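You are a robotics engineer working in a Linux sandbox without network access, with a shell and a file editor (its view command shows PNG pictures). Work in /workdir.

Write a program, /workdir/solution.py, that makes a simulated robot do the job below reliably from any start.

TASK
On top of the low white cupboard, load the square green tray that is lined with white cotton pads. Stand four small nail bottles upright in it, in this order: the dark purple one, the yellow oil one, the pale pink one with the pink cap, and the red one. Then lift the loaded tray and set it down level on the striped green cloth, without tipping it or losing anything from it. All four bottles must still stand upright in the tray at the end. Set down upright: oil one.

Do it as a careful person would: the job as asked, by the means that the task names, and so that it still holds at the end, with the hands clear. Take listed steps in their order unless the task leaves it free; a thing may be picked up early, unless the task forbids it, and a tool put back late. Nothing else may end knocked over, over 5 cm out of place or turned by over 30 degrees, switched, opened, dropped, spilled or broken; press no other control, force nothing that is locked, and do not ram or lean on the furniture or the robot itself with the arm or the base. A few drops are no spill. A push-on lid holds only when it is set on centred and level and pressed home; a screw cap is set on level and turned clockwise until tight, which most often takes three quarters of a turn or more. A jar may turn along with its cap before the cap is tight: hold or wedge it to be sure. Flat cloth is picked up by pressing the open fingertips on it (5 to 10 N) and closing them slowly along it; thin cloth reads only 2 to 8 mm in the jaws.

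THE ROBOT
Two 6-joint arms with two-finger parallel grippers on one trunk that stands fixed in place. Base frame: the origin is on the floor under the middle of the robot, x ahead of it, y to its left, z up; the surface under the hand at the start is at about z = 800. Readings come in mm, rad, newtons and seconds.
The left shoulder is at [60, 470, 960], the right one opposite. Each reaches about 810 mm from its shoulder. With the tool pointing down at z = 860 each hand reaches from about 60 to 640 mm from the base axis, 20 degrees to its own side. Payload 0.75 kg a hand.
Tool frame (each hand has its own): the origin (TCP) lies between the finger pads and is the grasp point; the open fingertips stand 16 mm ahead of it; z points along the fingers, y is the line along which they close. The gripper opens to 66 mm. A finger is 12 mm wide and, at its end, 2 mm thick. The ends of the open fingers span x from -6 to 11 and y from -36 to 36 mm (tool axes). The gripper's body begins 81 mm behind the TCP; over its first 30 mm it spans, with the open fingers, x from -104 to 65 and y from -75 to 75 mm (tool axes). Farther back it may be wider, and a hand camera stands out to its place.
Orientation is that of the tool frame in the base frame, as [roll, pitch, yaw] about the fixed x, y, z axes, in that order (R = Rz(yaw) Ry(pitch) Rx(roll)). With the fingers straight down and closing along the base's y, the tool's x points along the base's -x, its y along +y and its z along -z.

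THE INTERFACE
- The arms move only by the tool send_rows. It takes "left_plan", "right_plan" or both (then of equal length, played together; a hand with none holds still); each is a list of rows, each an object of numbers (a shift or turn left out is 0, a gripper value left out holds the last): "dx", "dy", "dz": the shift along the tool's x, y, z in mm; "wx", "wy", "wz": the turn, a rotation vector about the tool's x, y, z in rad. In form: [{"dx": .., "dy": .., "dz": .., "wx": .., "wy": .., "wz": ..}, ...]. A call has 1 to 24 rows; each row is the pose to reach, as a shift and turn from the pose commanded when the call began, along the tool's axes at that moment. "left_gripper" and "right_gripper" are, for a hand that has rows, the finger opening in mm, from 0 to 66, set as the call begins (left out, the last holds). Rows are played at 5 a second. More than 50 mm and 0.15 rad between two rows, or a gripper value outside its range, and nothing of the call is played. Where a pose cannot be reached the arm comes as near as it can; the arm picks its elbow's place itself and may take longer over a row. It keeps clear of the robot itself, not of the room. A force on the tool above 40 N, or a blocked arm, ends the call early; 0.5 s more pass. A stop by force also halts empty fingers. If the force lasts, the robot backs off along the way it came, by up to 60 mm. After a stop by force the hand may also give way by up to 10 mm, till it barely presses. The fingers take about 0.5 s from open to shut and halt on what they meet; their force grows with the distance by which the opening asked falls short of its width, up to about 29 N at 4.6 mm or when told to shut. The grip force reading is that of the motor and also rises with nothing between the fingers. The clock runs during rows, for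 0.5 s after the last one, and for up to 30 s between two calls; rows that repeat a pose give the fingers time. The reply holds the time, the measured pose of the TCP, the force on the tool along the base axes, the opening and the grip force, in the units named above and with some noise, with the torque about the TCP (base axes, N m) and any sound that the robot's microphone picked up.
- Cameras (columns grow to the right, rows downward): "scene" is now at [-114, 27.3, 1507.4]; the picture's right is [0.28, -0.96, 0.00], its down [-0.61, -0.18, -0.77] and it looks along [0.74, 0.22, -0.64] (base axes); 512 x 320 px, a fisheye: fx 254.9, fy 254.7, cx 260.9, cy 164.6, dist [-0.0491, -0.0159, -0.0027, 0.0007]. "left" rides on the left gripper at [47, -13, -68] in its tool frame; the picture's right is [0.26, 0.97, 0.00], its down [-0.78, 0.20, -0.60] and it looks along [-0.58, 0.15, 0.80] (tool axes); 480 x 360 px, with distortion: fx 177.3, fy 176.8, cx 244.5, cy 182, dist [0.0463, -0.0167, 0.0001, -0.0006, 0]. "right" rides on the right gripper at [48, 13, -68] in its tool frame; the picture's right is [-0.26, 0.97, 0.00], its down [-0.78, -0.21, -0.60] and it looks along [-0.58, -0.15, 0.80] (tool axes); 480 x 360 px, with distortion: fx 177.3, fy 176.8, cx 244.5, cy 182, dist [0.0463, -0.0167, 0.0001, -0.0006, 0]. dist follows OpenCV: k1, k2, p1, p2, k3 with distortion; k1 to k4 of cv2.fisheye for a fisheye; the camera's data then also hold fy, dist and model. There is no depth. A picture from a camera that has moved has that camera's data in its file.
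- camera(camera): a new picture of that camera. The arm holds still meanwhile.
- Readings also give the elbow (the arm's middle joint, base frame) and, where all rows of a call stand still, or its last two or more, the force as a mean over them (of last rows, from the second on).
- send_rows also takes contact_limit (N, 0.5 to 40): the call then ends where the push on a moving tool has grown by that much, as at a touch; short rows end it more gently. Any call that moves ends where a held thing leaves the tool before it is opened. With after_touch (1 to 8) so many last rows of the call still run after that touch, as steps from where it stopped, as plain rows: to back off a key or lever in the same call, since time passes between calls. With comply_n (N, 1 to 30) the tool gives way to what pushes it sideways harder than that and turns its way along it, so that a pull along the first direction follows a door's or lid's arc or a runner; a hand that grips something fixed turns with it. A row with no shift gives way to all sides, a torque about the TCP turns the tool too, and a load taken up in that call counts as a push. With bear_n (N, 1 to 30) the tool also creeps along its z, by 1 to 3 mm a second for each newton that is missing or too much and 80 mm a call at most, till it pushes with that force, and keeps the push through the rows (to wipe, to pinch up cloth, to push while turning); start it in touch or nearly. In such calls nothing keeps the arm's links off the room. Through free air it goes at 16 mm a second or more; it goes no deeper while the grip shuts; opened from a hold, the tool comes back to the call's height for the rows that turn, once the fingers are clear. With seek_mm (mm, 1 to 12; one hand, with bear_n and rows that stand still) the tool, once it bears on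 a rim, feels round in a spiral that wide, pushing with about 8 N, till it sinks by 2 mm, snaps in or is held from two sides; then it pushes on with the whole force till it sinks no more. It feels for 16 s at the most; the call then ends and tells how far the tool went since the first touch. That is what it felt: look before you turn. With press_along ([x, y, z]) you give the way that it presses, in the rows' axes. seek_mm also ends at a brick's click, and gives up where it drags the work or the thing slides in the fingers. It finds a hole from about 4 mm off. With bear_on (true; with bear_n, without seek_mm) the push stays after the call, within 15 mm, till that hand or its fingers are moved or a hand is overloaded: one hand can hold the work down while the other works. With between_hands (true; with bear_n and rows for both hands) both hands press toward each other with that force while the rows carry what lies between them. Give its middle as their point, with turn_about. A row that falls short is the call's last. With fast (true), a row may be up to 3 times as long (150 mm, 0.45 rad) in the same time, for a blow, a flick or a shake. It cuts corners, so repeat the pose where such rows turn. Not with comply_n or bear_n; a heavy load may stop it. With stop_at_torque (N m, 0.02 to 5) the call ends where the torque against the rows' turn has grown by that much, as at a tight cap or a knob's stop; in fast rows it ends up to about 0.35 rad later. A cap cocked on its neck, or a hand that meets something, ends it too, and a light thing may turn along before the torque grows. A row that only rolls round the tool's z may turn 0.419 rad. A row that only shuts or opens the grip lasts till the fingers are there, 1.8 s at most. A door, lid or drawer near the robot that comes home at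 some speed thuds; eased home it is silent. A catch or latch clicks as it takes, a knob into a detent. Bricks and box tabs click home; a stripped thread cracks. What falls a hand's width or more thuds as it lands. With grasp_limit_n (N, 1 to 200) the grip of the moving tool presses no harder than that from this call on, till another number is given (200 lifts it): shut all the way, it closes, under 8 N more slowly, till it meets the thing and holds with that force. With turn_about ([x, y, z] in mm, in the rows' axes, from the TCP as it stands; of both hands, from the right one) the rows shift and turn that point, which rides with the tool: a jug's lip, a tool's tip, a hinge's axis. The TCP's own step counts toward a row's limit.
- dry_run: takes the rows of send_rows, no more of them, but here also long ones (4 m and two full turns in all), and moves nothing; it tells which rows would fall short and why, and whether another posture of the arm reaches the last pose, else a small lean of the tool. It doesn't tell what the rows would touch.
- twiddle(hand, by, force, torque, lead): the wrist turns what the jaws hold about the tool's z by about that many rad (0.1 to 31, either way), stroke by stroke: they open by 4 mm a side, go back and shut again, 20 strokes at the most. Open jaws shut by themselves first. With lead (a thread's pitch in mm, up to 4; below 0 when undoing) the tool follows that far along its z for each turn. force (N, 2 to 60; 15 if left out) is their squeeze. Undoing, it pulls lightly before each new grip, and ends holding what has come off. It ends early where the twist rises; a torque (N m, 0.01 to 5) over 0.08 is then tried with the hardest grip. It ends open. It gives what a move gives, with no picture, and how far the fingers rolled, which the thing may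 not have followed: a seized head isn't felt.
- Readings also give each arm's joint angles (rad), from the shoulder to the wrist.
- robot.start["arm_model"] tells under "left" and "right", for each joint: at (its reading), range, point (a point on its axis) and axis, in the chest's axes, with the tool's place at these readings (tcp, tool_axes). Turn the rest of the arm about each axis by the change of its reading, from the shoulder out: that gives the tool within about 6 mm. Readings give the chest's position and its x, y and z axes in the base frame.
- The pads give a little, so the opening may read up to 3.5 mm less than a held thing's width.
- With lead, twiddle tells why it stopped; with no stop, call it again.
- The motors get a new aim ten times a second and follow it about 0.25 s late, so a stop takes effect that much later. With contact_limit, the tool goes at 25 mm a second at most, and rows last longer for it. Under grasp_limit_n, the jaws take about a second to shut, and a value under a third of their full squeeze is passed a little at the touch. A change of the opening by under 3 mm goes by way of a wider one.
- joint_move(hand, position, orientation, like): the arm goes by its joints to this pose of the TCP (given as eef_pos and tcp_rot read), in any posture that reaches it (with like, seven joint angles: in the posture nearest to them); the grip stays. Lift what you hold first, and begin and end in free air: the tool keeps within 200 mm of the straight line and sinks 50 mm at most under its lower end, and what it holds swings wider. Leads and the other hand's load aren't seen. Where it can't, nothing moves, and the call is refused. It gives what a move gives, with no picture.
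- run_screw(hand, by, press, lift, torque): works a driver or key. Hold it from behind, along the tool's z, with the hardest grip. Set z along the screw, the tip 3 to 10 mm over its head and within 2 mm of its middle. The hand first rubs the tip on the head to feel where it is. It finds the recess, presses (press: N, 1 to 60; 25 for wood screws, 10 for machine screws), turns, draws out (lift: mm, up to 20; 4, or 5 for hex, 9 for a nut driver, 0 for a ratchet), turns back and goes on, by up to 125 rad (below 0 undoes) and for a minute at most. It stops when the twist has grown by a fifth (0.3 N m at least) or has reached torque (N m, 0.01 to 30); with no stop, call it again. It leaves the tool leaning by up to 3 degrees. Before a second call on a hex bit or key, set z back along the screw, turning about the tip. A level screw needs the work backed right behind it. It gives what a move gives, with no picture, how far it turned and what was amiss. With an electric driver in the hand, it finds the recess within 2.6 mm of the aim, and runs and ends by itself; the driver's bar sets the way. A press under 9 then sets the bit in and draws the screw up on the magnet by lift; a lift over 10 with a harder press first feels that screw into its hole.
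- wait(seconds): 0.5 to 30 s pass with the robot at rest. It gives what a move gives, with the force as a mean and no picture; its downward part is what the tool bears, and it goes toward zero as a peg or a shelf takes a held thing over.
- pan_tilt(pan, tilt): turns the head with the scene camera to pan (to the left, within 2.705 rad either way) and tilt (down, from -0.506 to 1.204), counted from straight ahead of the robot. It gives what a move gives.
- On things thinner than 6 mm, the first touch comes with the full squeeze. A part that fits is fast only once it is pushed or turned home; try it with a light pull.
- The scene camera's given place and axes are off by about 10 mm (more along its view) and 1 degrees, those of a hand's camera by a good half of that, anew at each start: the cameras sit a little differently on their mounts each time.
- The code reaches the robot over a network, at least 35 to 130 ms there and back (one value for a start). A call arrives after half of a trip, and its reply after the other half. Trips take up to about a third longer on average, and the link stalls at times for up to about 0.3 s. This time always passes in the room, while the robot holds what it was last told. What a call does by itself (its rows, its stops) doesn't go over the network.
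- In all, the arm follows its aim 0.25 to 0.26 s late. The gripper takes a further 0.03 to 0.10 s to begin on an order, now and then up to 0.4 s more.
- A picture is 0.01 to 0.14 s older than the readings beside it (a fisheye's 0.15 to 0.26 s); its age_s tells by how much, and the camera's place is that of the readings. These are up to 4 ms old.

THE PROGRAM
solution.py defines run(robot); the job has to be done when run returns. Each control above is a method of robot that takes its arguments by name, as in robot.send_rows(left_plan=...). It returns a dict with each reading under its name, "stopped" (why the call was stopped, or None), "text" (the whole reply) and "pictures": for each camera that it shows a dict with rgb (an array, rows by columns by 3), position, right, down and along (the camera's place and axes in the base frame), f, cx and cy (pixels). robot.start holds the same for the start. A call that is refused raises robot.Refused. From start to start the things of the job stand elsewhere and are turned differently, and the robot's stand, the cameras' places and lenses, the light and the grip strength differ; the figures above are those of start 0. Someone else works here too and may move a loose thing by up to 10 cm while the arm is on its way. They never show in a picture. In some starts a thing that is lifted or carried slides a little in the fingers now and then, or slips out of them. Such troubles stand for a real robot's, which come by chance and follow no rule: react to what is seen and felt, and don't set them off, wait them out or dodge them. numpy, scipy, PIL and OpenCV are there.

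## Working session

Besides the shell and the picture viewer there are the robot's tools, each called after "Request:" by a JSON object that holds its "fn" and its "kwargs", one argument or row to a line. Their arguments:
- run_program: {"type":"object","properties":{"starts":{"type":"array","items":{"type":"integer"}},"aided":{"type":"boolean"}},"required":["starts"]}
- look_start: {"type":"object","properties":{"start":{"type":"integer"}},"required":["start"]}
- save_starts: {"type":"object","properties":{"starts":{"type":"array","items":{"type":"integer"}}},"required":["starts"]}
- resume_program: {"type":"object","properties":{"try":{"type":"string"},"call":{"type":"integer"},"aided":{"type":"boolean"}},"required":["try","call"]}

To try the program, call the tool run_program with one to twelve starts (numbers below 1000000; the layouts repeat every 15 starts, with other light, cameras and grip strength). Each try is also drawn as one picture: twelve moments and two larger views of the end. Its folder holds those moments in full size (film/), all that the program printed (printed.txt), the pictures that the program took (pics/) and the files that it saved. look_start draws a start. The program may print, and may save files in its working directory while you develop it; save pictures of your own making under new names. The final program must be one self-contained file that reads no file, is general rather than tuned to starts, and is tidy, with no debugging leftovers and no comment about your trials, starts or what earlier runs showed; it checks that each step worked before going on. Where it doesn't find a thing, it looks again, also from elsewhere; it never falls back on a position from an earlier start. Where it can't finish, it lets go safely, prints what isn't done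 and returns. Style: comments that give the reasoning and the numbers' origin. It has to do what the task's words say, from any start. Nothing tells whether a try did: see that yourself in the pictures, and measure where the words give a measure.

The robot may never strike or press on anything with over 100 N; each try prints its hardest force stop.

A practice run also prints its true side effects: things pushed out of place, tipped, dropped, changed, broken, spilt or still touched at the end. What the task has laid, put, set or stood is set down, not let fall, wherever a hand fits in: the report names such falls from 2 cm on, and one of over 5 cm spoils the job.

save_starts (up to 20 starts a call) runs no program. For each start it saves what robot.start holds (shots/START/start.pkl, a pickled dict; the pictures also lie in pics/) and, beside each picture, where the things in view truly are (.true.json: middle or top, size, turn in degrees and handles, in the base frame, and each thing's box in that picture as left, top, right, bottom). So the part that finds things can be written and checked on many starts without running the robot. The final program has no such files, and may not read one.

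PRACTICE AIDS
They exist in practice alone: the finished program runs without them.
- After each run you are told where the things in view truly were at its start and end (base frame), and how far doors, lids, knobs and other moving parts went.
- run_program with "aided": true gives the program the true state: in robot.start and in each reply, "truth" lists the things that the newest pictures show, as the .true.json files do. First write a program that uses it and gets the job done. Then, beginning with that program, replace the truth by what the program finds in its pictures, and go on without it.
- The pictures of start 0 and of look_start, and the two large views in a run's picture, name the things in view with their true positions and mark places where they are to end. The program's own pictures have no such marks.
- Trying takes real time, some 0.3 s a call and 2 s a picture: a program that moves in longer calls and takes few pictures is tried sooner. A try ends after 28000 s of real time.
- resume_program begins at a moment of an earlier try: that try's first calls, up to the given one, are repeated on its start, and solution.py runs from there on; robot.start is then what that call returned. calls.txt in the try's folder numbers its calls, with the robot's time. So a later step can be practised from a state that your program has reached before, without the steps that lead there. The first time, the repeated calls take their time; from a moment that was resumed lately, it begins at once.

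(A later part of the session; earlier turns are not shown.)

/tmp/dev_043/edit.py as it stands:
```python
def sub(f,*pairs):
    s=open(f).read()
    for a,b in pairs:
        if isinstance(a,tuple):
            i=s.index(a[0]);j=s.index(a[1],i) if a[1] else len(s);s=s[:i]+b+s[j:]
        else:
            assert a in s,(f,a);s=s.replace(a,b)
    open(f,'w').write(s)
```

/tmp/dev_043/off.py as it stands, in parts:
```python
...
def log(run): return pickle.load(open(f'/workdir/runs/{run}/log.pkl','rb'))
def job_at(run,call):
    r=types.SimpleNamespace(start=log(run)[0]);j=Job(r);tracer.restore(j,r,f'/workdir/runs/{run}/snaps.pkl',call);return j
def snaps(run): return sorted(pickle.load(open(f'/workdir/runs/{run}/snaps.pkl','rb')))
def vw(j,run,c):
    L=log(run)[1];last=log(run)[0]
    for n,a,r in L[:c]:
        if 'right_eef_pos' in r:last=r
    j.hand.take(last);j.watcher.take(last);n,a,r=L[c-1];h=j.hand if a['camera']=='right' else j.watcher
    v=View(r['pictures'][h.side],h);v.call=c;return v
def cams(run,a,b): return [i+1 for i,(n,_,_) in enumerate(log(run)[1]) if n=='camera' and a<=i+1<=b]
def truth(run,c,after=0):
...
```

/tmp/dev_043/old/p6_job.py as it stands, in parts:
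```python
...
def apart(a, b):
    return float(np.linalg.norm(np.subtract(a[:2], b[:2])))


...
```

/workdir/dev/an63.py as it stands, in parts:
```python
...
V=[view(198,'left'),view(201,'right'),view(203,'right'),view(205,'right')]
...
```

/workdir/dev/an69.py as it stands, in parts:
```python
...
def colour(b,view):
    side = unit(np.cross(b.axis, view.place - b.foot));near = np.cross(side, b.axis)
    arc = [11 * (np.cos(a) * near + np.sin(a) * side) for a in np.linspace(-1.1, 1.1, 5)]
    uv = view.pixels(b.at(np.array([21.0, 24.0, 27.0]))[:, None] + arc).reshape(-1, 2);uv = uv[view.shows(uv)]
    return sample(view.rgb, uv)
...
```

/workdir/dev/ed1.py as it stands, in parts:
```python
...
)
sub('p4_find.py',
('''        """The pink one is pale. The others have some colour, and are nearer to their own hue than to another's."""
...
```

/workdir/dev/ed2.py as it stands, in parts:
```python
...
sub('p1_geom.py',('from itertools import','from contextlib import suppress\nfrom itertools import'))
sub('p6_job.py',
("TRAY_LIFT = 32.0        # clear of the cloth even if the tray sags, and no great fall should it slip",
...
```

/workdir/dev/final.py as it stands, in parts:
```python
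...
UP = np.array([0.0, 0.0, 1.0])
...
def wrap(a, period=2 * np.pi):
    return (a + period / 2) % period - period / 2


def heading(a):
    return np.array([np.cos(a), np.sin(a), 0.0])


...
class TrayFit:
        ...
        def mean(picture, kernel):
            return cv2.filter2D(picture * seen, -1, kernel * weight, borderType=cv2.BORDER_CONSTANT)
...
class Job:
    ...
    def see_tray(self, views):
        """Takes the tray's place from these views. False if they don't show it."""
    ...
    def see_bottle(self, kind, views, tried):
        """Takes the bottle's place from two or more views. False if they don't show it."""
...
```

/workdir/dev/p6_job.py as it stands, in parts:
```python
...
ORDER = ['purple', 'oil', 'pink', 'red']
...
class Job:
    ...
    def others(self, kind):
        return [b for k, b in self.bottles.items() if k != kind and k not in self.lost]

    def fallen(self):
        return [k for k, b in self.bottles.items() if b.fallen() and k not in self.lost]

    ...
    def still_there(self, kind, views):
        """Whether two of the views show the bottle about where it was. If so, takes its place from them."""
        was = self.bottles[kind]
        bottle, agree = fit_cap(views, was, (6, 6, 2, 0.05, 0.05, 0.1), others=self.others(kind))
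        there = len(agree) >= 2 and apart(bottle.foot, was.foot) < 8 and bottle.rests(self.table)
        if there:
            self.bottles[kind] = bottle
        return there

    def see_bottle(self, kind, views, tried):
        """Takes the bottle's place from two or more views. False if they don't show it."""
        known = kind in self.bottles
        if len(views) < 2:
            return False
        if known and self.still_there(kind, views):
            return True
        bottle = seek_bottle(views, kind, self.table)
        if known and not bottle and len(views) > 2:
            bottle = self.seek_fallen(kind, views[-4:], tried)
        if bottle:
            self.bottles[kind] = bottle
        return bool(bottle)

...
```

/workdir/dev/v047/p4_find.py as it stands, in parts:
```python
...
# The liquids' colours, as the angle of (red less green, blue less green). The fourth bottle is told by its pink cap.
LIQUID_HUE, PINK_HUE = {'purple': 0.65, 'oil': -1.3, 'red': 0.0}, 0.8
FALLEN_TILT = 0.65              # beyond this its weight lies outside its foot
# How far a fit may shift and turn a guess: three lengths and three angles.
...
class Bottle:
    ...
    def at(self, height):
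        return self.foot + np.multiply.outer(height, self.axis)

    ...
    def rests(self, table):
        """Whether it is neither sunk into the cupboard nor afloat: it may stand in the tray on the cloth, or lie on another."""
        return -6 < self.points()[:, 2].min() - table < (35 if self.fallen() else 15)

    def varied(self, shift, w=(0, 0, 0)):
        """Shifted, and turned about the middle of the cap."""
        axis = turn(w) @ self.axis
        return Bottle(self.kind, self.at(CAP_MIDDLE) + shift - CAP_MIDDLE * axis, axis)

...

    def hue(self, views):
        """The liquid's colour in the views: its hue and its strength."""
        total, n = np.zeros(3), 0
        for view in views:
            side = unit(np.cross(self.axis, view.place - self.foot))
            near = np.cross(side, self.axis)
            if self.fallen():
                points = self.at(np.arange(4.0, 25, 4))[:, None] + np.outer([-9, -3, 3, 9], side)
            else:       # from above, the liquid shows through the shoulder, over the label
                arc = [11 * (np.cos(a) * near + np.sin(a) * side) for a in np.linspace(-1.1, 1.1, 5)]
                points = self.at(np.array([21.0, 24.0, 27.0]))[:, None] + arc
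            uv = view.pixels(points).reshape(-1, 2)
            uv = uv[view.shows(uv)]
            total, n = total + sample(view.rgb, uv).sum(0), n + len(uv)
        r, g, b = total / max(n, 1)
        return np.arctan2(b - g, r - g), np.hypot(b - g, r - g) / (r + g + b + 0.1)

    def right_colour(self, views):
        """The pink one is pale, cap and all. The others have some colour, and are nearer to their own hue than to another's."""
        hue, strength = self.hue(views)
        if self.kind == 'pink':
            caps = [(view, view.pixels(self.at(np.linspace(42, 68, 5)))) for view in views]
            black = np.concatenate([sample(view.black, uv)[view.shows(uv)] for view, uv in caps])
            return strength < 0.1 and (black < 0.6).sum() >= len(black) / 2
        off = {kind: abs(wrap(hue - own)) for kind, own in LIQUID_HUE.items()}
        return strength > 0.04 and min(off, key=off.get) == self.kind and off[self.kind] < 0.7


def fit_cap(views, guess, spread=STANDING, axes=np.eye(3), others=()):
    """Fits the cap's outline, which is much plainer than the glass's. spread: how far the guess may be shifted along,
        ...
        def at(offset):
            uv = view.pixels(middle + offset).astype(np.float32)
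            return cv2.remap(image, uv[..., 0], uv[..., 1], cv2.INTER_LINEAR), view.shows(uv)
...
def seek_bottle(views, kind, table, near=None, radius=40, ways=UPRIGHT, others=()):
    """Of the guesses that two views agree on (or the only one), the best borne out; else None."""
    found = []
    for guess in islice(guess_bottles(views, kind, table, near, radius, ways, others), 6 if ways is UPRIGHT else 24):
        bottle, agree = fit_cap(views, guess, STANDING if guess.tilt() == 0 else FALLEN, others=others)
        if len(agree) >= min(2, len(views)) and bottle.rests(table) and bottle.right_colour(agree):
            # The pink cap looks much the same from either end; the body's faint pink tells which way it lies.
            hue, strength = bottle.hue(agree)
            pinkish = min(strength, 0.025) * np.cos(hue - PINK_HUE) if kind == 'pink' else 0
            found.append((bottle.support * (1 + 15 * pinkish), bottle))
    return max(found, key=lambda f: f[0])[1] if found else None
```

View /workdir/view/a.png

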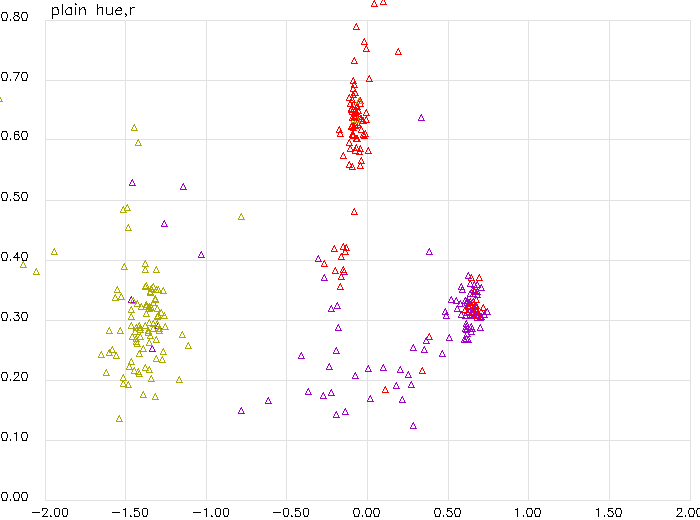

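```bash
cd /workdir/dev; mkdir -p v048; cp p[1-6]_*.py v048/; grep -n "\.hue(\|LIQUID_HUE\|PINK_HUE" *.py | grep -v "^an\|^final" ; python3 - <<'E'
import edit
edit.sub('p4_find.py',
("""LIQUID_HUE, PINK_HUE = {'purple': 0.65, 'oil': -1.3, 'red': 0.0}, 0.8
""","""HUE = {'purple': 0.65, 'oil': -1.3, 'pink': 0.8, 'red': -0.05}
"""),
('''    def hue(self, views):
        """The liquid's colour in the views: its hue and its strength."""''','''    def colour(self, views):
        """The liquid's colour in the views: its hue, its strength and its brightness in red."""'''),
("""np.hypot(b - g, r - g) / (r + g + b + 0.1)
""","""np.hypot(b - g, r - g) / (r + g + b + 0.1), r
"""),
("""        hue, strength = self.hue(views)
""","""        hue, strength, bright = self.colour(views)
"""),
("""        off = {kind: abs(wrap(hue - own)) for kind, own in LIQUID_HUE.items()}
        return strength > 0.04 and min(off, key=off.get) == self.kind and off[self.kind] < 0.7
""","""        off = {kind: abs(wrap(hue - HUE[kind])) for kind in ('purple', 'oil', 'red')}
        kind = min(off, key=off.get)
        # Shade is lit by the warm walls and takes the blue out of the purple. But that is only half as bright as the red,
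        # which is about 0.6 in the open, so what is dark counts as bluer than it looks.
        if kind == 'red' and hue + 2 * (0.45 - bright) > (HUE['red'] + HUE['purple']) / 2:
            return strength > 0.04 and self.kind == 'purple'
        return strength > 0.04 and kind == self.kind and off[kind] < 0.7
"""),
("""            hue, strength = bottle.hue(agree)
            pinkish = min(strength, 0.025) * np.cos(hue - PINK_HUE) if kind == 'pink' else 0""",
"""            hue, strength, _ = bottle.colour(agree)
            pinkish = min(strength, 0.025) * np.cos(hue - HUE['pink']) if kind == 'pink' else 0"""))
edit.sub('p6_job.py',
('''        """Whether two of the views show the bottle about where it was. If so, takes its place from them."""
        was = self.bottles[kind]
        bottle, agree = fit_cap(views, was, (6, 6, 2, 0.05, 0.05, 0.1), others=self.others(kind))
        there = len(agree) >= 2 and apart(bottle.foot, was.foot) < 8 and bottle.rests(self.table)
        if there:
            self.bottles[kind] = bottle
        return there
''','''        """Whether two of the views show the bottle about where it was. If so, takes its place from them.
        It may have crept in the carried tray; within half its own width it is not mistaken for a neighbour."""
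        was = self.bottles[kind]
        for shift in [np.zeros(3)] + [10 * heading(a) for a in np.arange(6) * np.pi / 3]:       # each fit reaches 6 mm
            guess = was.varied(shift)
            bottle, agree = fit_cap(views, guess, (6, 6, 2, 0.05, 0.05, 0.1), others=self.others(kind))
            if len(agree) >= 2 and apart(bottle.foot, guess.foot) < 8 and bottle.rests(self.table):
                self.bottles[kind] = bottle
                return True
        return False
'''),
("""        bottle = seek_bottle(views, kind, self.table)
""","""        bottle = seek_bottle(views, kind, self.table, others=self.others(kind))
"""))
E
cat > an71.py <<'E'
"""survey regression: old and new still_there / see_bottle against the truth"""
from off import *
import glob
def old(self,kind,views):
    was = self.bottles[kind]
    bottle, agree = fit_cap(views, was, (6, 6, 2, 0.05, 0.05, 0.1), others=self.others(kind))
    return len(agree) >= 2 and apart(bottle.foot, was.foot) < 8 and bottle.rests(self.table)
n=0
for d in sorted(glob.glob('/workdir/runs/*/snaps.pkl'))[int(sys.argv[1])::2]:
    run=d.split('/')[-2]
    if run<'028':continue
    tr=[l.split() for l in open(f'/workdir/runs/{run}/trace.txt')];tr=[l for l in tr if len(l)>2 and l[0].isdigit()]
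    L=log(run)[1]
    for a,l in enumerate(tr):
        if l[2]!='see_tray':continue
        c=int(l[0]);cs=cams(run,c-5,c)[-3:]
        if [L[x-1][1]['camera'] for x in cs]!=['left','right','right']:continue
        j=job_at(run,c);V=[vw(j,run,x) for x in cs];T=truth(run,c)
        if len(j.bottles)<4:continue
        t=[x for x in L[c-1][2].get('truth',[]) if x['name']==tracer.N['tray']] if not isinstance(L[c-1][2].get('truth'),dict) else [x for x in L[c-1][2]['truth']['things'] if x['name']==tracer.N['tray']]
        if not t:continue
        off=(j.tray[0]-t[0]['centre'])*[1,1,0]+(j.table-800)*UP
        def err(k):return '%.0f/%.0f'%(np.linalg.norm(j.bottles[k].at(55)-off-T[k].at(55)),np.degrees(np.arccos(np.clip(j.bottles[k].axis@T[k].axis,-1,1)))) if k in T else '?'
        out=[];lost=[]
        for k in ORDER:
            e0=err(k);o=old(j,k,V);w=j.still_there(k,V);n+=1
            if not w:lost.append(k)
            if w!=o or w and k in T and np.linalg.norm(j.bottles[k].at(55)-off-T[k].at(55))>7:out.append((k,e0,o,w,err(k)))
        j.lost=lost
        for k in list(lost):
            b=seek_bottle(V,k,j.table,others=j.others(k))
            if b:j.bottles[k]=b;j.lost.remove(k);out.append((k,'seek',err(k)))
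            elif k in T and not T[k].fallen():out.append((k,'MISSED'))
        if out:print(run,c,out)
    log.cache_clear()
print(n)
E
(time python3 an71.py 0) > /tmp/a0 2>&1 & (time python3 an71.py 1) > /tmp/a1 2>&1; wait; cat /tmp/a0 /tmp/a1
```

```text
ed1.py:103:        hue, strength = self.hue(views)
ed1.py:107:        hue, strength = self.hue(views)
p4_find.py:10:LIQUID_HUE, PINK_HUE = {'purple': 0.65, 'oil': -1.3, 'red': 0.0}, 0.8
p4_find.py:103:        hue, strength = self.hue(views)
p4_find.py:108:        off = {kind: abs(wrap(hue - own)) for kind, own in LIQUID_HUE.items()}
p4_find.py:209:            hue, strength = bottle.hue(agree)
p4_find.py:210:            pinkish = min(strength, 0.025) * np.cos(hue - PINK_HUE) if kind == 'pink' else 0
039_start27 184 [('pink', 'seek', '3/1')]
042_start26 55 [('pink', '14/0', False, True, '2/1')]
045_start18018 210 [('oil', '11/0', False, True, '2/1'), ('red', '10/0', False, True, '2/3')]
046_start11011 100 [('purple', '12/0', False, True, '3/2'), ('red', '10/0', False, True, '4/1')]
76

real	0m14.694s
user	0m14.045s
sys	0m0.413s
041_start26 55 [('purple', '10/0', False, True, '2/0')]
045_start11011 179 [('purple', '13/0', False, True, '4/1'), ('red', '15/0', False, True, '5/1')]
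045_start9009 216 [('oil', '15/4', False, True, '3/4'), ('red', '10/0', False, True, '2/1')]
049_start36036 362 [('pink', '10/10', np.True_, True, '9/9')]
049_start36036 605 [('red', '13/0', False, True, '2/0'), ('pink', 'seek', '2/2')]
84

real	0m21.918s
user	0m21.204s
sys	0m0.440s
```

```bash
cd /workdir/dev; python3 - <<'E'
import edit
edit.sub('p4_find.py',
("""        off = {kind: abs(wrap(hue - HUE[kind])) for kind in ('purple', 'oil', 'red')}
        kind = min(off, key=off.get)
        # Shade is lit by the warm walls and takes the blue out of the purple. But that is only half as bright as the red,
        # which is about 0.6 in the open, so what is dark counts as bluer than it looks.
        if kind == 'red' and hue + 2 * (0.45 - bright) > (HUE['red'] + HUE['purple']) / 2:
            return strength > 0.04 and self.kind == 'purple'
        return strength > 0.04 and kind == self.kind and off[kind] < 0.7
""","""        # The warm light in the shade takes the blue out of the purple. But the purple is only half as bright as the red
        # (0.3 and 0.6 in the open), so a red counts as bluer the more it is darker than their mean.
        if abs(hue - HUE['red']) < 0.4:
            hue += 2 * max(0.45 - bright, 0)
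        off = {kind: abs(wrap(hue - HUE[kind])) for kind in ('purple', 'oil', 'red')}
        return strength > 0.04 and min(off, key=off.get) == self.kind and off[self.kind] < 0.7
"""))
E
sed -n 1,14p p4_find.py
cat > an72.py <<'E'
from an63 import *
print(j.see_tray(V[1:3]))
for k in ORDER:
    for vs in (V[:3],V[1:3],V[1:4]):
        b=seek_bottle(vs,k,j.table)
        print(k,len(vs),b and (b.foot-j.tray[0])@j.tray[1])
E
python3 an72.py
cat > an73.py <<'E'
"""the first search, as get_ready does it, on the logged views"""
from off import *
import glob
for d in sorted(glob.glob('/workdir/runs/*/snaps.pkl'))[int(sys.argv[1])::2]:
    run=d.split('/')[-2]
    tr=[l.split() for l in open(f'/workdir/runs/{run}/trace.txt')];m=[int(l[0]) for l in tr if len(l)>2 and l[2]=='get_ready']
    if not m:continue
    c=m[-1]
    try:j=job_at(run,c)
    except KeyError:continue
    was=j.bottles;j.bottles={};V=[vw(j,run,x) for x in cams(run,c-29,c)];out=[]
    for k in ORDER:
        out.append('%.1f'%apart(j.bottles[k].foot,was[k].foot) if j.see_bottle(k,V,[]) else 'MISSED')
    print(run,*out);log.cache_clear()
E
(time python3 an73.py 0) > /tmp/a0 2>&1 & (time python3 an73.py 1) > /tmp/a1 2>&1; wait; cat /tmp/a0 /tmp/a1 | tr '\n' ';'
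```

```text
from p3_view import *
#--
# ---------------------------------------------------------------- The bottles

# All four bottles have one shape: a round body, a neck, and a tall cap that tapers (heights over the foot, and radii).
BODY_RADIUS, BODY_HIGH, CAP_RADIUS, CAP_MIDDLE, CAP_TOP = 15.0, 33.0, 9.5, 55.0, 75.0
CAP_PROFILE = [35.5, 47.0, 73.3, CAP_TOP], [9.3, 9.35, 7.7, 6.8]
CAP_TAPER = 0.125               # by the profile, the cap is so much thinner for each mm up
# The liquids' colours, as the angle of (red less green, blue less green). The fourth bottle is told by its pink cap.
HUE = {'purple': 0.65, 'oil': -1.3, 'pink': 0.8, 'red': -0.05}
FALLEN_TILT = 0.65              # beyond this its weight lies outside its foot
# How far a fit may shift and turn a guess: three lengths and three angles.
STANDING, FALLEN = (15, 15, 1.5, 0.01, 0.01, 0.01), (15, 15, 6, 0.12, 0.12, 0.2)

[587, 588, 589, 590, 605, 607]
True
purple 3 [23.74 15.3   0.22]
purple 2 [24.17 14.47 -0.16]
purple 3 [23.78 14.99 -0.23]
oil 3 [-21.07  11.97  -0.06]
oil 2 [-21.05  11.82  -0.26]
oil 3 [-21.26  11.59  -0.36]
pink 3 [46.86 48.79  1.18]
pink 2 [46.9  49.03  0.44]
pink 3 [46.31 48.6   0.29]
red 3 [-49.05  47.5    0.29]
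red 2 [-49.21  47.17  -0.07]
red 3 [-49.32  47.73   0.04]
013_start2 1.0 1.4 1.2 1.9;014_start10 0.6 1.1 1.5 1.5;014_start4 0.3 1.5 3.1 2.7;014_start6 0.3 1.3 2.1 0.6;014_start8 1.0 0.6 1.0 1.4;017_start12 0.7 1.2 3.4 2.3;017_start16 0.9 2.0 0.9 1.1;017_start19 0.9 1.3 1.6 4.1;018_start15 0.4 1.2 1.8 2.1;028_start23 0.4 0.2 0.6 0.6;033_start9009 0.1 0.1 0.4 0.3;037_start24 0.2 0.1 0.3 0.6;037_start26 0.1 0.1 0.3 0.2;039_start22 0.2 0.3 0.2 0.1;039_start27 0.1 0.3 0.4 0.6;045_start18018 0.1 0.3 0.7 0.7;049_start43043 0.3 0.1 0.4 0.5;;real	1m19.623s;user	1m17.475s;sys	0m1.367s;013_start3 1.3 1.8 2.6 2.4;014_start11 1.3 2.4 1.9 1.9;014_start5 0.5 0.5 1.4 0.8;014_start7 1.9 3.7 1.3 3.5;014_start9 2.9 4.6 2.0 5.5;017_start13 0.4 0.7 1.1 1.0;017_start15 0.6 1.4 1.4 1.9;017_start17 0.1 0.7 1.3 0.3;017_start20 1.9 2.4 2.6 1.6;018_start14 1.3 1.0 0.6 2.1;018_start17 0.1 0.8 1.8 0.5;028_start22 0.2 0.3 0.1 0.1;033_start10010 0.0 0.1 2.5 1.6;037_start25 0.1 0.1 0.4 1.3;037_start28 0.1 0.2 0.3 0.0;039_start26 0.1 0.1 0.3 0.3;039_start7007 0.1 0.2 0.1 0.4;045_start11011 0.1 0.2 0.4 0.3;045_start9009 0.1 0.1 0.1 0.4;049_start36036 0.0 0.1 0.3 0.4;;real	1m31.933s;user	1m29.840s;sys	0m1.429s;
```

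```bash
cd /workdir/dev; python3 - <<'E'
import edit
edit.sub('p4_find.py',("""# The liquids' colours, as the angle of (red less green, blue less green). The fourth bottle is told by its pink cap.""","""# The liquids' colours, as the angle of (red less green, blue less green). The pink is faint; that bottle is told by its cap."""))
E
cat p1_geom.py p2_arm.py
```

```text
"""Stands four nail bottles in the green tray, then carries the tray onto the striped cloth.

The right hand does the work, since it reaches the bottles, the tray and the cloth. The left hand is a second eye.

1. The arms' readings are degrees off, so both hands' cameras and joints are first calibrated on the fingertips and the tray.
2. Each bottle is taken by its cap, with the hand's camera guiding the fingers, is carried low and is stood in the tray.
3. The tray is pinched by one wall, lifted a little and set down on the cloth.

Each step is checked by sight or by the grip. Where one fails, the hand puts down what it holds, all things are sought anew,
a fallen bottle is stood up, and the job goes on from there.

Lengths are in mm and angles in rad. A pose is a place p and a rotation matrix R, in the base frame unless said otherwise.
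"""
from contextlib import suppress
from functools import cache
from itertools import islice, product

import cv2
import numpy as np
from scipy.ndimage import gaussian_filter1d, map_coordinates
from scipy.optimize import least_squares
from scipy.spatial.transform import Rotation


# ---------------------------------------------------------------- Geometry

UP = np.array([0.0, 0.0, 1.0])


def unit(v):
    v = np.asarray(v, float)
    return v / (np.linalg.norm(v, axis=-1, keepdims=True) + 1e-12)


def apart(a, b):
    """The distance of two points as seen from above."""
    return float(np.linalg.norm(np.subtract(a[:2], b[:2])))


def turn(w):
    """The rotation matrix of a rotation vector."""
    return cv2.Rodrigues(np.asarray(w, float).reshape(3))[0]


def turn_of(R):
    """The rotation vector of a rotation matrix."""
    return Rotation.from_matrix(R).as_rotvec()


def yawed(a):
    return turn(a * UP)


def wrap(a, period=2 * np.pi):
    return (a + period / 2) % period - period / 2


def heading(a):
    return np.array([np.cos(a), np.sin(a), 0.0])


def bearing(v):
    return float(np.arctan2(v[1], v[0]))


def pointing(azimuth, lean):
    """Tool axes: fingers down, their tips swung by lean towards azimuth, closing level."""
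    return yawed(azimuth) @ turn([0, -lean, 0]) @ np.diag([-1.0, 1.0, -1.0])


def facing(p, target, roll=0.0):
    """Tool axes with which the fingers point from p at target."""
    d = target - p
    return pointing(bearing(d), np.arctan2(np.hypot(d[0], d[1]), -d[2])) @ yawed(roll)


def levelling(a, b):
    """The least turn that takes the direction a to b."""
    w = np.cross(a, b)
    return turn(unit(w) * np.arctan2(np.linalg.norm(w), a @ b))


def eased(length, step):
    """Fractions of a way that start and end gently, at most step apart."""
    n = int(np.ceil(length / step * np.pi / 2 + 1e-6))
    return (1 - np.cos(np.pi * np.arange(1, n + 1) / n)) / 2


def robust_fit(misses, x, spread, scale):
    """Least squares on misses(x), with x held near 0 by spread. Cauchy's loss lets go of misses well over scale."""
    for _ in range(8):
        r = misses(x)
        J = np.stack([(misses(x + 1e-3 * d) - r) / 1e-3 for d in np.diag(spread)], 1)
        w = 1 / (1 + (r / scale) ** 2)
        step = np.linalg.solve(J.T @ (J * w[:, None]) + np.eye(len(x)), -J.T @ (w * r) - x / spread)
        x = x + step * spread
        if np.abs(J @ step).max() < 0.02:
            break
    return x
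from p1_geom import *
#--
# ---------------------------------------------------------------- The arms

JOINTS = [0, 1, 3, 4, 5, 6]     # the third of the seven readings is no joint
MOST_ROWS = 24                  # of one call
# A turn of 1 rad counts as so many mm of way: steps of 30 mm then turn by 0.11 rad, under the 0.15 that a row allows.
TURN_AS_WAY = 280
# With the wrist straight, the axes of forearm and hand line up, and a small move would spin both. Plans keep more in hand.
LEAST_BEND, PLANNED_BEND = 0.16, 0.23

# A soft joint comes to rest short of its aim: by its sag under the arm's weight, and by its friction against the way it went.
# For each joint, in degrees: the sag, its growth per 100 mm of reach, the friction, and its growth. These are the gaps between
# aim and reading of the unloaded arm. They are only a first guess, good to LAG_SPREAD; every free move refines them.
LAG = np.radians([[0, 0, 0.1, 0], [-0.7, -0.25, 1.1, 0.12], [0.05, 0, 0.35, 0],
                  [0, 0, 0.2, 0], [-0.15, 0, 0.2, 0], [0, 0, 0.25, 0]])
LAG_SPREAD = np.radians(np.outer([0.05, 0.3, 0.2, 0.15, 0.15, 0.15], [1, 0.4, 0.8, 0.25]))
LAG_NOISE = np.radians(0.22)    # by how much the gap differs from move to move


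class Mishap(Exception):
    """A step didn't work; it may be tried again."""


class Chain:
    """An arm's kinematics from robot.start['arm_model']."""

    def __init__(self, model, chest, axes):
        self.at = np.array(model['at'])[JOINTS]
        self.range = np.array(model['range'])[JOINTS]
        self.axes = unit(np.array(model['axis'])[JOINTS] @ axes)
        self.points = np.array(model['point'])[JOINTS] @ axes + chest
        self.tcp = np.array(model['tcp']) @ axes + chest
        self.tool = Rotation.from_matrix((np.array(model['tool_axes']) @ axes).T).as_matrix()
        self.shoulder, elbow, wrist = self.points[[1, 2, 4]]
        self.hand_length = np.linalg.norm(self.tcp - wrist)
        self.full_reach = np.linalg.norm(elbow - self.shoulder) + np.linalg.norm(wrist - elbow)

    def frames(self, q):
        """The TCP's place and axes, and each joint's axis and point."""
        R, t = np.eye(3), np.zeros(3)
        axes, points = np.empty((6, 3)), np.empty((6, 3))
        for j in range(6):
            axes[j], points[j] = R @ self.axes[j], R @ self.points[j] + t
            R = R @ turn(self.axes[j] * (q[j] - self.at[j]))
            t = points[j] - R @ self.points[j]
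        return R @ self.tcp + t, R @ self.tool, axes, points

    def pose(self, q):
        return self.frames(q)[:2]

    def jacobian(self, q):
        p, _, axes, points = self.frames(q)
        return np.vstack([np.cross(axes, p - points).T, axes.T])

    def solve(self, p, R, q):
        """Joint angles near q for this pose, or None. Damped least squares; turns are weighed by the hand's 200 mm."""
        q = np.array(q, float)
        for _ in range(60):
            now, axes_now, axes, points = self.frames(q)
            miss = np.r_[p - now, 200 * turn_of(R @ axes_now.T)]
            if miss @ miss < 1e-4:
                return q
            J = np.vstack([np.cross(axes, now - points).T, 200 * axes.T])
            step = J.T @ np.linalg.solve(J @ J.T + 9 * np.eye(6), miss)
            q = np.clip(q + step * min(1.0, 0.3 / (np.abs(step).max() + 1e-12)), *self.range.T)
        return None

    def slack(self, p, R):
        """How much farther out the wrist could go at this pose."""
        return self.full_reach - np.linalg.norm(p - self.hand_length * R[:, 2] - self.shoulder)

    def posture(self, p, R, bend=LEAST_BEND):
        """The joint angles for this pose with the wrist bent downward by bend or more and no joint near its end, or None."""
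        if self.slack(p, R) < 8:
            return None
        azimuth = bearing(p - self.hand_length * R[:, 2] - self.shoulder)
        q = self.solve(p, R, [azimuth, 0.3, 1.3, 0, 1.3, wrap(azimuth - bearing(np.cross(R[:, 1], UP)))])
        easy = q is not None and np.abs(q[:, None] - self.range).min() > 0.1 and q[4] > bend and abs(q[3]) < 2 - 1.5 * bend
        return q if easy else None


class Arm:
    """Moves an arm to true poses: it allows for the joints' offsets, and aims ahead by their sag and friction."""

    def __init__(self, robot, side):
        start = robot.start
        self.robot, self.side = robot, side
        self.chain = Chain(start['arm_model'][side], np.array(start['chest position']), np.array(start['chest axes']))
        self.offset = np.zeros(6)       # the joints' true angles less their readings
        self.take(start)
        self.aim = self.q.copy()        # the joint angles last commanded; rows count from their pose
        self.lag, self.lag_doubt = LAG.copy(), LAG_SPREAD[:, :, None] ** 2 * np.eye(4)

    def take(self, reply):
        """Takes the readings. The joint angles are solved from the TCP's pose, which is read more finely than they are."""
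        s = self.side
        joints = np.array(reply[s + '_joint angles'])[JOINTS]
        R = Rotation.from_euler('xyz', reply[s + '_tcp_rot']).as_matrix()
        q = self.chain.solve(np.array(reply[s + '_eef_pos'], float), R, joints)
        self.q = joints if q is None else q
        self.width, self.squeeze = reply[s + '_grip_width'], reply[s + '_finger_force']

    def pose(self):
        return self.chain.pose(self.q + self.offset)

    def play(self, aims, grip=None):
        """One call, with a row for each set of joint angles."""
        p0, R0 = self.chain.pose(self.aim)
        rows = []
        for q in aims:
            p, R = self.chain.pose(q)
            row = np.r_[R0.T @ (p - p0), turn_of(R0.T @ R)]
            rows.append(dict(zip(('dx', 'dy', 'dz', 'wx', 'wy', 'wz'), map(float, row))))
        order = {self.side + '_plan': rows}
        if grip is not None:
            order[self.side + '_gripper'] = float(grip)
        try:
            reply = self.robot.send_rows(**order)
        except self.robot.Refused as refusal:
            raise Mishap('a move of the %s arm was refused: %s' % (self.side, refusal))
        self.take(reply)
        self.aim = self.q.copy() if reply['stopped'] else np.array(aims[-1])
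        if reply['stopped']:
            raise Mishap('the %s arm was stopped: %s' % (self.side, reply['stopped']))

    def hold(self, rows, grip):
        """Stands still for so many rows while the fingers move."""
        self.play([self.aim] * rows, grip)

    def line(self, p, R, step):
        """Poses on the straight way there, at most step apart."""
        p0, R0 = self.pose()
        w = turn_of(R @ R0.T)
        length = max(np.linalg.norm(p - p0), TURN_AS_WAY * np.linalg.norm(w))
        return [(p0 + (p - p0) * t, turn(w * t) @ R0) for t in eased(length, step)]

    def sweep(self, p, R, step):
        """Poses on the way there with the height changing and all joints turning evenly, which twists none past its end."""
        start, end = self.q + self.offset, self.chain.posture(p, R)
        if end is None:
            raise Mishap('the %s arm cannot reach a pose on its way' % self.side)
        rates = np.array([self.chain.jacobian(start + t * (end - start)) @ (end - start) for t in (0, 0.5, 1)])
        length = max(np.linalg.norm(rates[:, :3], axis=1).max(), TURN_AS_WAY * np.linalg.norm(rates[:, 3:], axis=1).max())
        poses, z = [], self.pose()[0][2]
        for t in eased(length, step):
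            place, axes = self.chain.pose(start + t * (end - start))
            poses.append((np.r_[place[:2], z + t * (p[2] - z)], axes))
        return poses

    def joints(self, poses):
        """The joints' readings along these true poses."""
        q, path = self.q + self.offset, []
        for p, R in poses:
            q = self.chain.solve(p, R, q)
            if q is None:
                raise Mishap('the %s arm cannot reach a pose on its way' % self.side)
            path.append(q - self.offset)
        return path

    def lag_terms(self, q, way):
        """What the columns of LAG are multiplied by; reach is counted from 500 mm, the middle of the work."""
        wrist = self.chain.frames(q)[3][4]
        out = np.full(6, (apart(wrist, self.chain.shoulder) - 500) / 100)
        return np.stack([np.ones(6), out, way, way * out], 1)

    def lead(self, q, way):
        """How far beyond q to aim when the joints come there turning this way (1, -1 or 0 each)."""
        return (self.lag * self.lag_terms(q, way)).sum(1)

    def learn(self, q, way, lag, joints):
        """A Kalman step on the lag of these joints. A surprise counts for a degree at most, as it may be a touch."""
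        terms = self.lag_terms(q, way)
        for j in joints:
            gain = self.lag_doubt[j] @ terms[j]
            gain /= terms[j] @ gain + LAG_NOISE ** 2
            self.lag[j] += gain * np.clip(lag[j] - self.lag[j] @ terms[j], -0.015, 0.015)
            self.lag_doubt[j] -= np.outer(gain, terms[j] @ self.lag_doubt[j])

    def follow(self, poses, grip=None, free=True, again=None):
        """Goes through the poses. free: nothing is touched or weighs on the hand, so the move tells of the joints' lag.
        Gives by how much each joint fell short; passed as again, most of that is added to the next try."""
        path = self.joints(poses)
        aims, before, first, way = [], self.q, self.q, np.zeros(6)
        for q in path:
            way = np.where(np.abs(q - before) > np.radians(0.03), np.sign(q - before), way)
            if not aims:        # a first row takes up most of the friction, so that all joints start together
                aims.append(before + self.lead(before, 0.85 * way))
            aims.append(q + self.lead(q, way))
            before = q
        if again is not None:
            aims[-1] += 0.8 * again * (again * way > 0)
        # Two rows let the arm, 0.25 s late, arrive. The last one drops the lead against friction, or the arm would creep on.
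        last = aims[-1]
        aims += [last, last, path[-1] + self.lead(path[-1], 0 * way)]
        for k in range(0, len(aims), MOST_ROWS):
            self.play(aims[k:k + MOST_ROWS], None if k else grip)
        if free:
            self.learn(self.q, way, last - self.q, np.flatnonzero((self.q - first) * way > np.radians(0.15)))
        short = last - self.q - self.lead(self.q, way)
        return short * (short * way > 0)

    def move(self, p, R=None, step=30.0, within=None, grip=None, free=True):
        """Goes straight to p, R, at most step mm a row. With within, it corrects itself till it is that near."""
        R = self.pose()[1] if R is None else R
        short = self.follow(self.line(p, R, step), grip, free)
        for _ in range(3):
            if within is None or np.linalg.norm(self.pose()[0] - p) < within:
                break
            short = self.follow(self.line(p, R, step), None, free, short)
```

```bash
cd /workdir/dev; sed -n 120,401p p3_view.py
```

```text
    rate(before, fall, after) scores the places. Gives the pixels found and their scores."""
    s = np.arange(-span - 3, span + 3.01, 0.25)
    along = normal[:, ::-1] * [1, -1]
    line = uv[:, None] + s[:, None] * normal[:, None]
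    profile = np.mean([sample(image, line + k * along[:, None]) for k in (-1, 0, 1)], 0)
    fall = -4 * gaussian_filter1d(profile, 2, axis=1, order=1)
    peak = (np.abs(s) <= span) & (fall >= np.roll(fall, 1, 1)) & (fall >= np.roll(fall, -1, 1))
    score = np.where(peak, rate(np.roll(profile, 10, 1), fall, np.roll(profile, -10, 1)), -1)
    row, i = np.arange(len(uv)), np.clip(score.argmax(1), 1, len(s) - 2)
    a, b, c = fall[row, i - 1], fall[row, i], fall[row, i + 1]
    at = s[i] + 0.25 * np.clip((a - c) / (2 * (a - 2 * b + c) - 1e-9), -1, 1)      # the top of a parabola
    return uv + at[:, None] * normal, score[row, i]


class Hand(Arm):
    """An arm with its camera."""

    def __init__(self, robot, side):
        super().__init__(robot, side)
        picture, (p, R) = robot.start['pictures'][side], self.pose()
        self.mount_p, self.mount_R = (picture['position'] - p) @ R, R.T @ camera_axes(picture)
        self.mount = np.zeros(6)        # the camera's true shift and turn from its given place on the tool
        self.mount_seen = None          # what the fingers' outline says of that, and its weight

    def camera_on_tool(self, mount=None):
        mount = self.mount if mount is None else mount
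        return self.mount_p + mount[:3], turn(mount[3:]) @ self.mount_R

    def camera(self, q, offset=None, mount=None):
        p, R = self.chain.pose(q + (self.offset if offset is None else offset))
        place, axes = self.camera_on_tool(mount)
        return p + R @ place, R @ axes

    def look(self):
        return View(self.robot.camera(camera=self.side)['pictures'][self.side], self)


def finger_outline(width):
    """Points on both fingers' outlines (tool frame), and the outline's direction at each."""
    points, tangents = [], []
    for sign, ends in zip((1, -1), fingers(FINGER, width)):
        for k, part in enumerate((np.linspace(0.1, 0.9, 14), np.linspace(0.3, 0.7, 5), np.linspace(0.1, 0.9, 14))):
            points.append(ends[k] + part[:, None] * (ends[k + 1] - ends[k]))
            tangents.append(np.tile(sign * unit(ends[k + 1] - ends[k]), (len(part), 1)))
    return np.vstack(points), np.vstack(tangents)


def fit_mount(hand, views):
    """Finds where the camera truly sits from the outline of the black fingertips. True if it did."""
    def outward(view, points, tangents, mount):
        uv = view.tool_pixels(points, mount)
        return uv, -normals(uv, view.tool_pixels(points + 0.1 * tangents, mount))

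    # First roughly: of all shifts within three times the spread, the one with dark inside the outline and light outside.
    shifts = np.stack(np.meshgrid(*[np.arange(-21, 22, 2.0)] * 3), -1).reshape(-1, 1, 3)
    score = 0
    for view in views:
        points, tangents = (a[::2] for a in finger_outline(view.width))
        _, normal = outward(view, points, tangents, np.zeros(6))
        uv = view.tool_pixels(points - shifts, np.zeros(6))
        image = np.minimum(cv2.GaussianBlur(view.light, (0, 0), 2), 0.6)
        score = score + (sample(image, uv + 3 * normal) - sample(image, uv - 3 * normal)).sum(1)
    mount = np.r_[shifts[score.argmax(), 0], 0, 0, 0]
    for span in (8, 4, 2):
        found = []
        for view in views:
            points, tangents = finger_outline(view.width)
            uv, normal = outward(view, points, tangents, mount)
            uv, score = find_edges(-view.light, uv, normal, span, lambda a, fall, b: fall * (a > -0.4))
            ok = score > 0.05
            found.append((view, points[ok], uv[ok], normal[ok]))

        def misses(x):
            return np.concatenate([((v.tool_pixels(p, x) - uv) * n).sum(1) for v, p, uv, n in found] + [0.5 * x / MOUNT_SPREAD])
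        fit = least_squares(misses, mount, loss='soft_l1', f_scale=0.4, x_scale=MOUNT_SPREAD)
        mount = fit.x
    if (np.abs(fit.fun[:-6]) < 0.8).sum() < 0.6 * len(views) * len(finger_outline(0)[0]):
        return False
    hand.mount = mount
    # The errors are alike all along an edge, so each counts as a whole pixel, though they scatter by a tenth.
    hand.mount_seen = mount, np.linalg.cholesky(fit.jac.T @ fit.jac).T
    return True


# ---------------------------------------------------------------- The tray and the cloth

# The tray is 130 x 130 x 12 mm, with walls 3 mm thick and its padded floor 2 mm up. Its pose is that of its underside's middle.
TRAY_HALF, TRAY_HIGH, TRAY_FLOOR = 65.0, 12.0, 2.0
WALL = TRAY_HALF - 1.5          # from the tray's middle to a wall's
SIDES = np.array([[1.0, 0, 0], [0, 1.0, 0], [-1.0, 0, 0], [0, -1.0, 0]])
# The cloth is 200 x 200 x 5 mm, and between its stripes a fifth greener than red.
CLOTH_HALF, CLOTH_HIGH, CLOTH_GREEN = 100.0, 5.0, 1.2
# Things are sought all over the level that the right hand reaches, on a grid of 3 mm: about a pixel from afar.
MAP_STEP = 3.0
MAP_X, MAP_Y = np.arange(150, 760, MAP_STEP), np.arange(-600, 400, MAP_STEP)


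def corners(tray):
    return [tray[0] + TRAY_HALF * tray[1] @ (n + np.cross(UP, n)) for n in SIDES]


def off_middle(points, square):
    """How far the points are from the middle of the tray or cloth, along the farther of its two axes."""
    return np.abs((points - square[0]) @ square[1])[..., :2].max(-1)


def tray_outline(eye):
    """Points on the tray's outline (tray frame), and their walls: a wall's foot where its outer face shows, else its top."""
    s = np.linspace(-60, 60, 40)[:, None]
    points = [TRAY_HALF * n + s * np.cross(UP, n) + UP * (0 if eye @ n > TRAY_HALF else TRAY_HIGH) for n in SIDES]
    return np.vstack(points), np.repeat(np.arange(4), len(s))


class TrayFit:
    """The tray's pose, fitted from p, R to its green outline in the views.
    spans: how many pixels each round seeks the edges; spread: how far the tray may be shifted and turned;
    ground: green over red of what lies round it. good: edges were found both ways; sure: on three walls or more."""

    def __init__(self, views, p, R, spans=(8, 4, 2.5), spread=(20, 20, 2, 0.01, 0.01, 0.1), ground=1.0, bottles=()):
        self.p, self.R, self.good, self.sure = p, R, False, False
        x = np.zeros(6)

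        def misses(x):
            return np.concatenate([((v.pixels(p + x[:3] + points @ (turn(x[3:]) @ R).T) - uv) * n).sum(1)
                                   for v, points, uv, n in self.edges])
        for span in spans:
            self.edges, walls, expected = [], [], 0
            for view in views:
                points, wall = tray_outline(self.R.T @ (view.place - self.p))
                world = self.p + points @ self.R.T
                uv = view.pixels(world)
                normal = normals(uv, view.pixels(world + np.cross(UP, SIDES[wall]) @ self.R.T))
                normal *= np.sign(((view.pixels(world + SIDES[wall] @ self.R.T) - uv) * normal).sum(1))[:, None]
                # The robot is black: where the picture is, the other arm hides the tray.
                shown = view.shows(uv) & ~view.behind(world, bottles) & (sample(view.light, uv + 3 * normal) > 0.2)
                uv, score = find_edges(view.teal(ground), uv, normal, span, lambda a, fall, b: fall - 0.3 * np.abs(b))
                ok = shown & (score > 0.012) & view.shows(uv) & (sample(view.light, uv + 3 * normal) > 0.2)
                self.edges.append((view, points[ok], uv[ok], normal[ok]))
                walls, expected = np.r_[walls, wall[ok]], expected + shown.sum()
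            if len(walls) < 12:
                return
            x = robust_fit(misses, x, np.array(spread, float), span / 6)
            self.p, self.R = p + x[:3], turn(x[3:]) @ R
        close = np.abs(misses(x)) < 1.0
        parts = np.split(close, np.cumsum([len(e[1]) for e in self.edges]))
        self.edges = [(e[0], *(a[ok] for a in e[1:])) for e, ok in zip(self.edges, parts)]
        counts = np.bincount(walls[close].astype(int), minlength=4)
        self.good = min(counts[::2].sum(), counts[1::2].sum()) >= 10 and close.sum() >= 0.5 * expected
        self.sure = self.good and np.sort(counts)[1] >= 8 and close.sum() >= 0.6 * expected


def level_grid(xs, ys, z):
    return np.stack(np.meshgrid(xs, ys, [z], indexing='ij'), -1)[:, :, 0]


def from_above(views, z, value):
    """Maps value(rgb) on the level z; near and steep views count most. Gives the map and where any view shows it."""
    grid, total, weight = level_grid(MAP_X, MAP_Y, z), 0, 0
    for view in views:
        uv = view.pixels(grid).astype(np.float32)
        rgb = cv2.remap(cv2.GaussianBlur(view.rgb, (0, 0), 0.8), uv[..., 0], uv[..., 1], cv2.INTER_LINEAR)
        away = np.linalg.norm(grid - view.place, axis=-1)
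        w = view.shows(uv) * (view.place[2] - z) / away ** 3 * (away < 6 * (view.place[2] - z))
        total, weight = total + w * value(rgb), weight + w
    return (total / (weight + 1e-12)).astype(np.float32), (weight > 0).astype(np.float32)


def tealness(rgb):
    """How much greener than red, up to the tray's 0.2; nothing where blue is lacking too, as in leaf green."""
    r, g, b = np.moveaxis(rgb, -1, 0)
    return np.clip(np.minimum(g - r, 1.5 * (b - r)) / (g + r + 0.15), 0, 0.2)


def match(image, seen, pattern, half, least_seen, allowed=True):
    """Finds a square pattern(u, v) -> (value, weight) in a map, by correlation over the part that is seen,
    with its middle where allowed. Gives the correlation, the place and the turn."""
    steps = int(half * 1.42 / MAP_STEP)
    x, y = np.meshgrid(*[np.arange(-steps, steps + 1) * MAP_STEP] * 2, indexing='ij')
    best = -1, None, None
    for a in np.radians(np.arange(0, 90, 5)):
        u, v = np.abs(x * np.cos(a) + y * np.sin(a)), np.abs(y * np.cos(a) - x * np.sin(a))
        value, weight = map(np.float32, pattern(u, v))
        weight /= weight.sum()

        def mean(picture, kernel):
            return cv2.filter2D(picture * seen, -1, kernel * weight, borderType=cv2.BORDER_CONSTANT)
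        n = np.maximum(mean(1, 1), 1e-3)
        mi, mv = mean(image, 1) / n, mean(1, value) / n
        spread = (np.maximum(mean(image * image, 1) / n - mi * mi, 0) + 1e-4) \
            * (np.maximum(mean(1, value * value) / n - mv * mv, 0) + 1e-3)
        score = (mean(image, value) / n - mi * mv) / np.sqrt(spread) * n ** 0.3 * (n > least_seen) * allowed
        i, j = np.unravel_index(score.argmax(), score.shape)
        if score[i, j] > best[0]:
            best = score[i, j], np.array([MAP_X[i], MAP_Y[j], 0]), a
    return best


def tray_pattern(u, v):
    """A green frame and cross round four white pads of 50 mm, on a ground that isn't green. The pads lie a few mm askew."""
    far, near = np.maximum(u, v), np.minimum(u, v)
    return (far < 67) & ((far > 55) | (near < 5)), (far < 78) & ~((near > 4) & (near < 11) & (far < 55))


def seek_tray(views, table):
    """The tray's rough pose, or None. Bottles in it spoil the pattern, so a weak match will do; TrayFit has the last word."""
    score, p, a = match(*from_above(views, table + TRAY_HIGH / 2, tealness), tray_pattern, 78, 0.3)
    return (p + table * UP, yawed(a)) if score > 0.35 else None


def cloth_pattern(u, v):
    """A greenish square on a ground that isn't; only its border counts, as the tray may stand on it."""
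    far = np.maximum(u, v)
    return far < CLOTH_HALF, (far > CLOTH_HALF - 45) & (far < CLOTH_HALF + 15)


def seek_cloth(views, table, tray, was):
    """The cloth's pose, or None. Its stripes are made to count no more than the pale green between them.
    If it was seen before, it can have been moved by 100 mm since, and is sought a little farther than that."""
    image, seen = from_above(views, table + 3, lambda rgb: np.minimum(tealness(rgb), 0.05) * 4)
    grid = level_grid(MAP_X, MAP_Y, table)
    seen *= off_middle(grid, tray) > TRAY_HALF + 6
    score, p, a = match(image, seen, cloth_pattern, CLOTH_HALF + 15, 0.4, was is None or off_middle(grid, was) < 130)
    return (p + table * UP, yawed(a)) if score > 0.5 else None


def calibrate(hands, fits, table):
    """Finds the joints' offsets and the cameras' mounts under which the tray lies still and level in all the fits.
    Gives the tray's pose, and for each fit its edges' mean miss in pixels."""
    start = [np.r_[h.offset, h.mount] for h in hands] + [fits[-1].p[:2], [table, bearing(fits[-1].R[:, 0])]]
    scale = np.r_[np.tile(np.r_[OFFSET_SPREAD, MOUNT_SPREAD], len(hands)), 5, 5, 5, 0.02]

    def misses(x):
        out = []
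        for fit in fits:
            view, points, uv, normal = fit.edges[0]
            k = 12 * hands.index(view.hand)
            place, axes = view.hand.camera(view.q, x[k:k + 6], x[k + 6:k + 12])
            R = yawed(x[-1] + np.round((bearing(fit.R[:, 0]) - x[-1]) / (np.pi / 2)) * np.pi / 2)
            seen = view.lens((points[::3] @ R.T + x[-4:-1] - place) @ axes)
            out.append(((seen - uv[::3]) * normal[::3]).sum(1))
        for hand, own in zip(hands, x[:-4].reshape(-1, 12)):
            out += [own[:6] / OFFSET_SPREAD, hand.mount_seen[1] @ (own[6:] - hand.mount_seen[0])]
        return np.concatenate(out + [[(x[-2] - table) / 4]])       # the cupboard's height is known to some 4 mm
    best = least_squares(misses, np.concatenate(start), x_scale=scale, loss='soft_l1', f_scale=2.0, max_nfev=20)
    for hand, own in zip(hands, best.x[:-4].reshape(-1, 12)):
        hand.offset, hand.mount = own[:6], own[6:]
    ends = np.cumsum([len(f.edges[0][1][::3]) for f in fits])
    return (best.x[-4:-1], yawed(best.x[-1])), [np.abs(part).mean() for part in np.split(best.fun, ends)[:-1]]


class Pinch:
    """The tray as the fingers hold it by a wall. The camera rides with them, so the green cross on the tray's floor
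    stays where it is in its pictures unless the tray moves in the fingers."""

    def __init__(self, view, tray, bottles):
        p, R = view.hand.pose()
        self.p, self.R = (tray[0] - p) @ R, R.T @ tray[1]
        self.width, self.squeeze = view.hand.width, view.hand.squeeze
        s = np.arange(-57, 58, 2.0)
        floor = tray[0] + level_grid(s, s, TRAY_FLOOR).reshape(-1, 3) @ tray[1].T
        self.floor = (floor[view.shows(view.pixels(floor)) & ~view.behind(floor, bottles)] - p) @ R
        enough = len(self.floor) > 100      # a square of 20 mm; with less of the floor in view, no sag is seen
        self.patterns = [self.pattern(view, image, np.zeros(6)) for image in self.images(view) if enough]

    @staticmethod
    def images(view):
        """Green against red, as the camera gives them, blurred without the fingers; the coarsest blur spans 10 degrees of sag."""
        r, g, _ = np.moveaxis(cv2.GaussianBlur(view.picture['rgb'].astype(np.float32), (0, 0), 1.5), -1, 0)
        green, free = np.clip((g - r) / (g + r + 10), -0.08, 0.2), view.free.astype(np.float32)
        return [cv2.GaussianBlur(green * free, (0, 0), k) / (cv2.GaussianBlur(free, (0, 0), k) + 1e-3) for k in (12, 6, 3)]

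    def pattern(self, view, image, x):
        """The floor's green, with the tray shifted and turned by x about the fingers' end."""
        green = sample(image, view.tool_pixels(FINGER_END + x[:3] + (self.floor - FINGER_END) @ turn(x[3:]).T))
        return (green - green.mean()) / (green.std() + 1e-6)

    def sag(self, view):
        """How far the tray has turned about its wall since the fingers shut; that is the way its weight pulls."""
        x, spread = np.zeros(6), np.array([1, 0.2, 1, 0.1, 0.003, 0.003])
        for image, pattern in zip(self.images(view), self.patterns):
            x = robust_fit(lambda x: self.pattern(view, image, x) - pattern, x, spread, 0.5)
        return abs(x[3])
```

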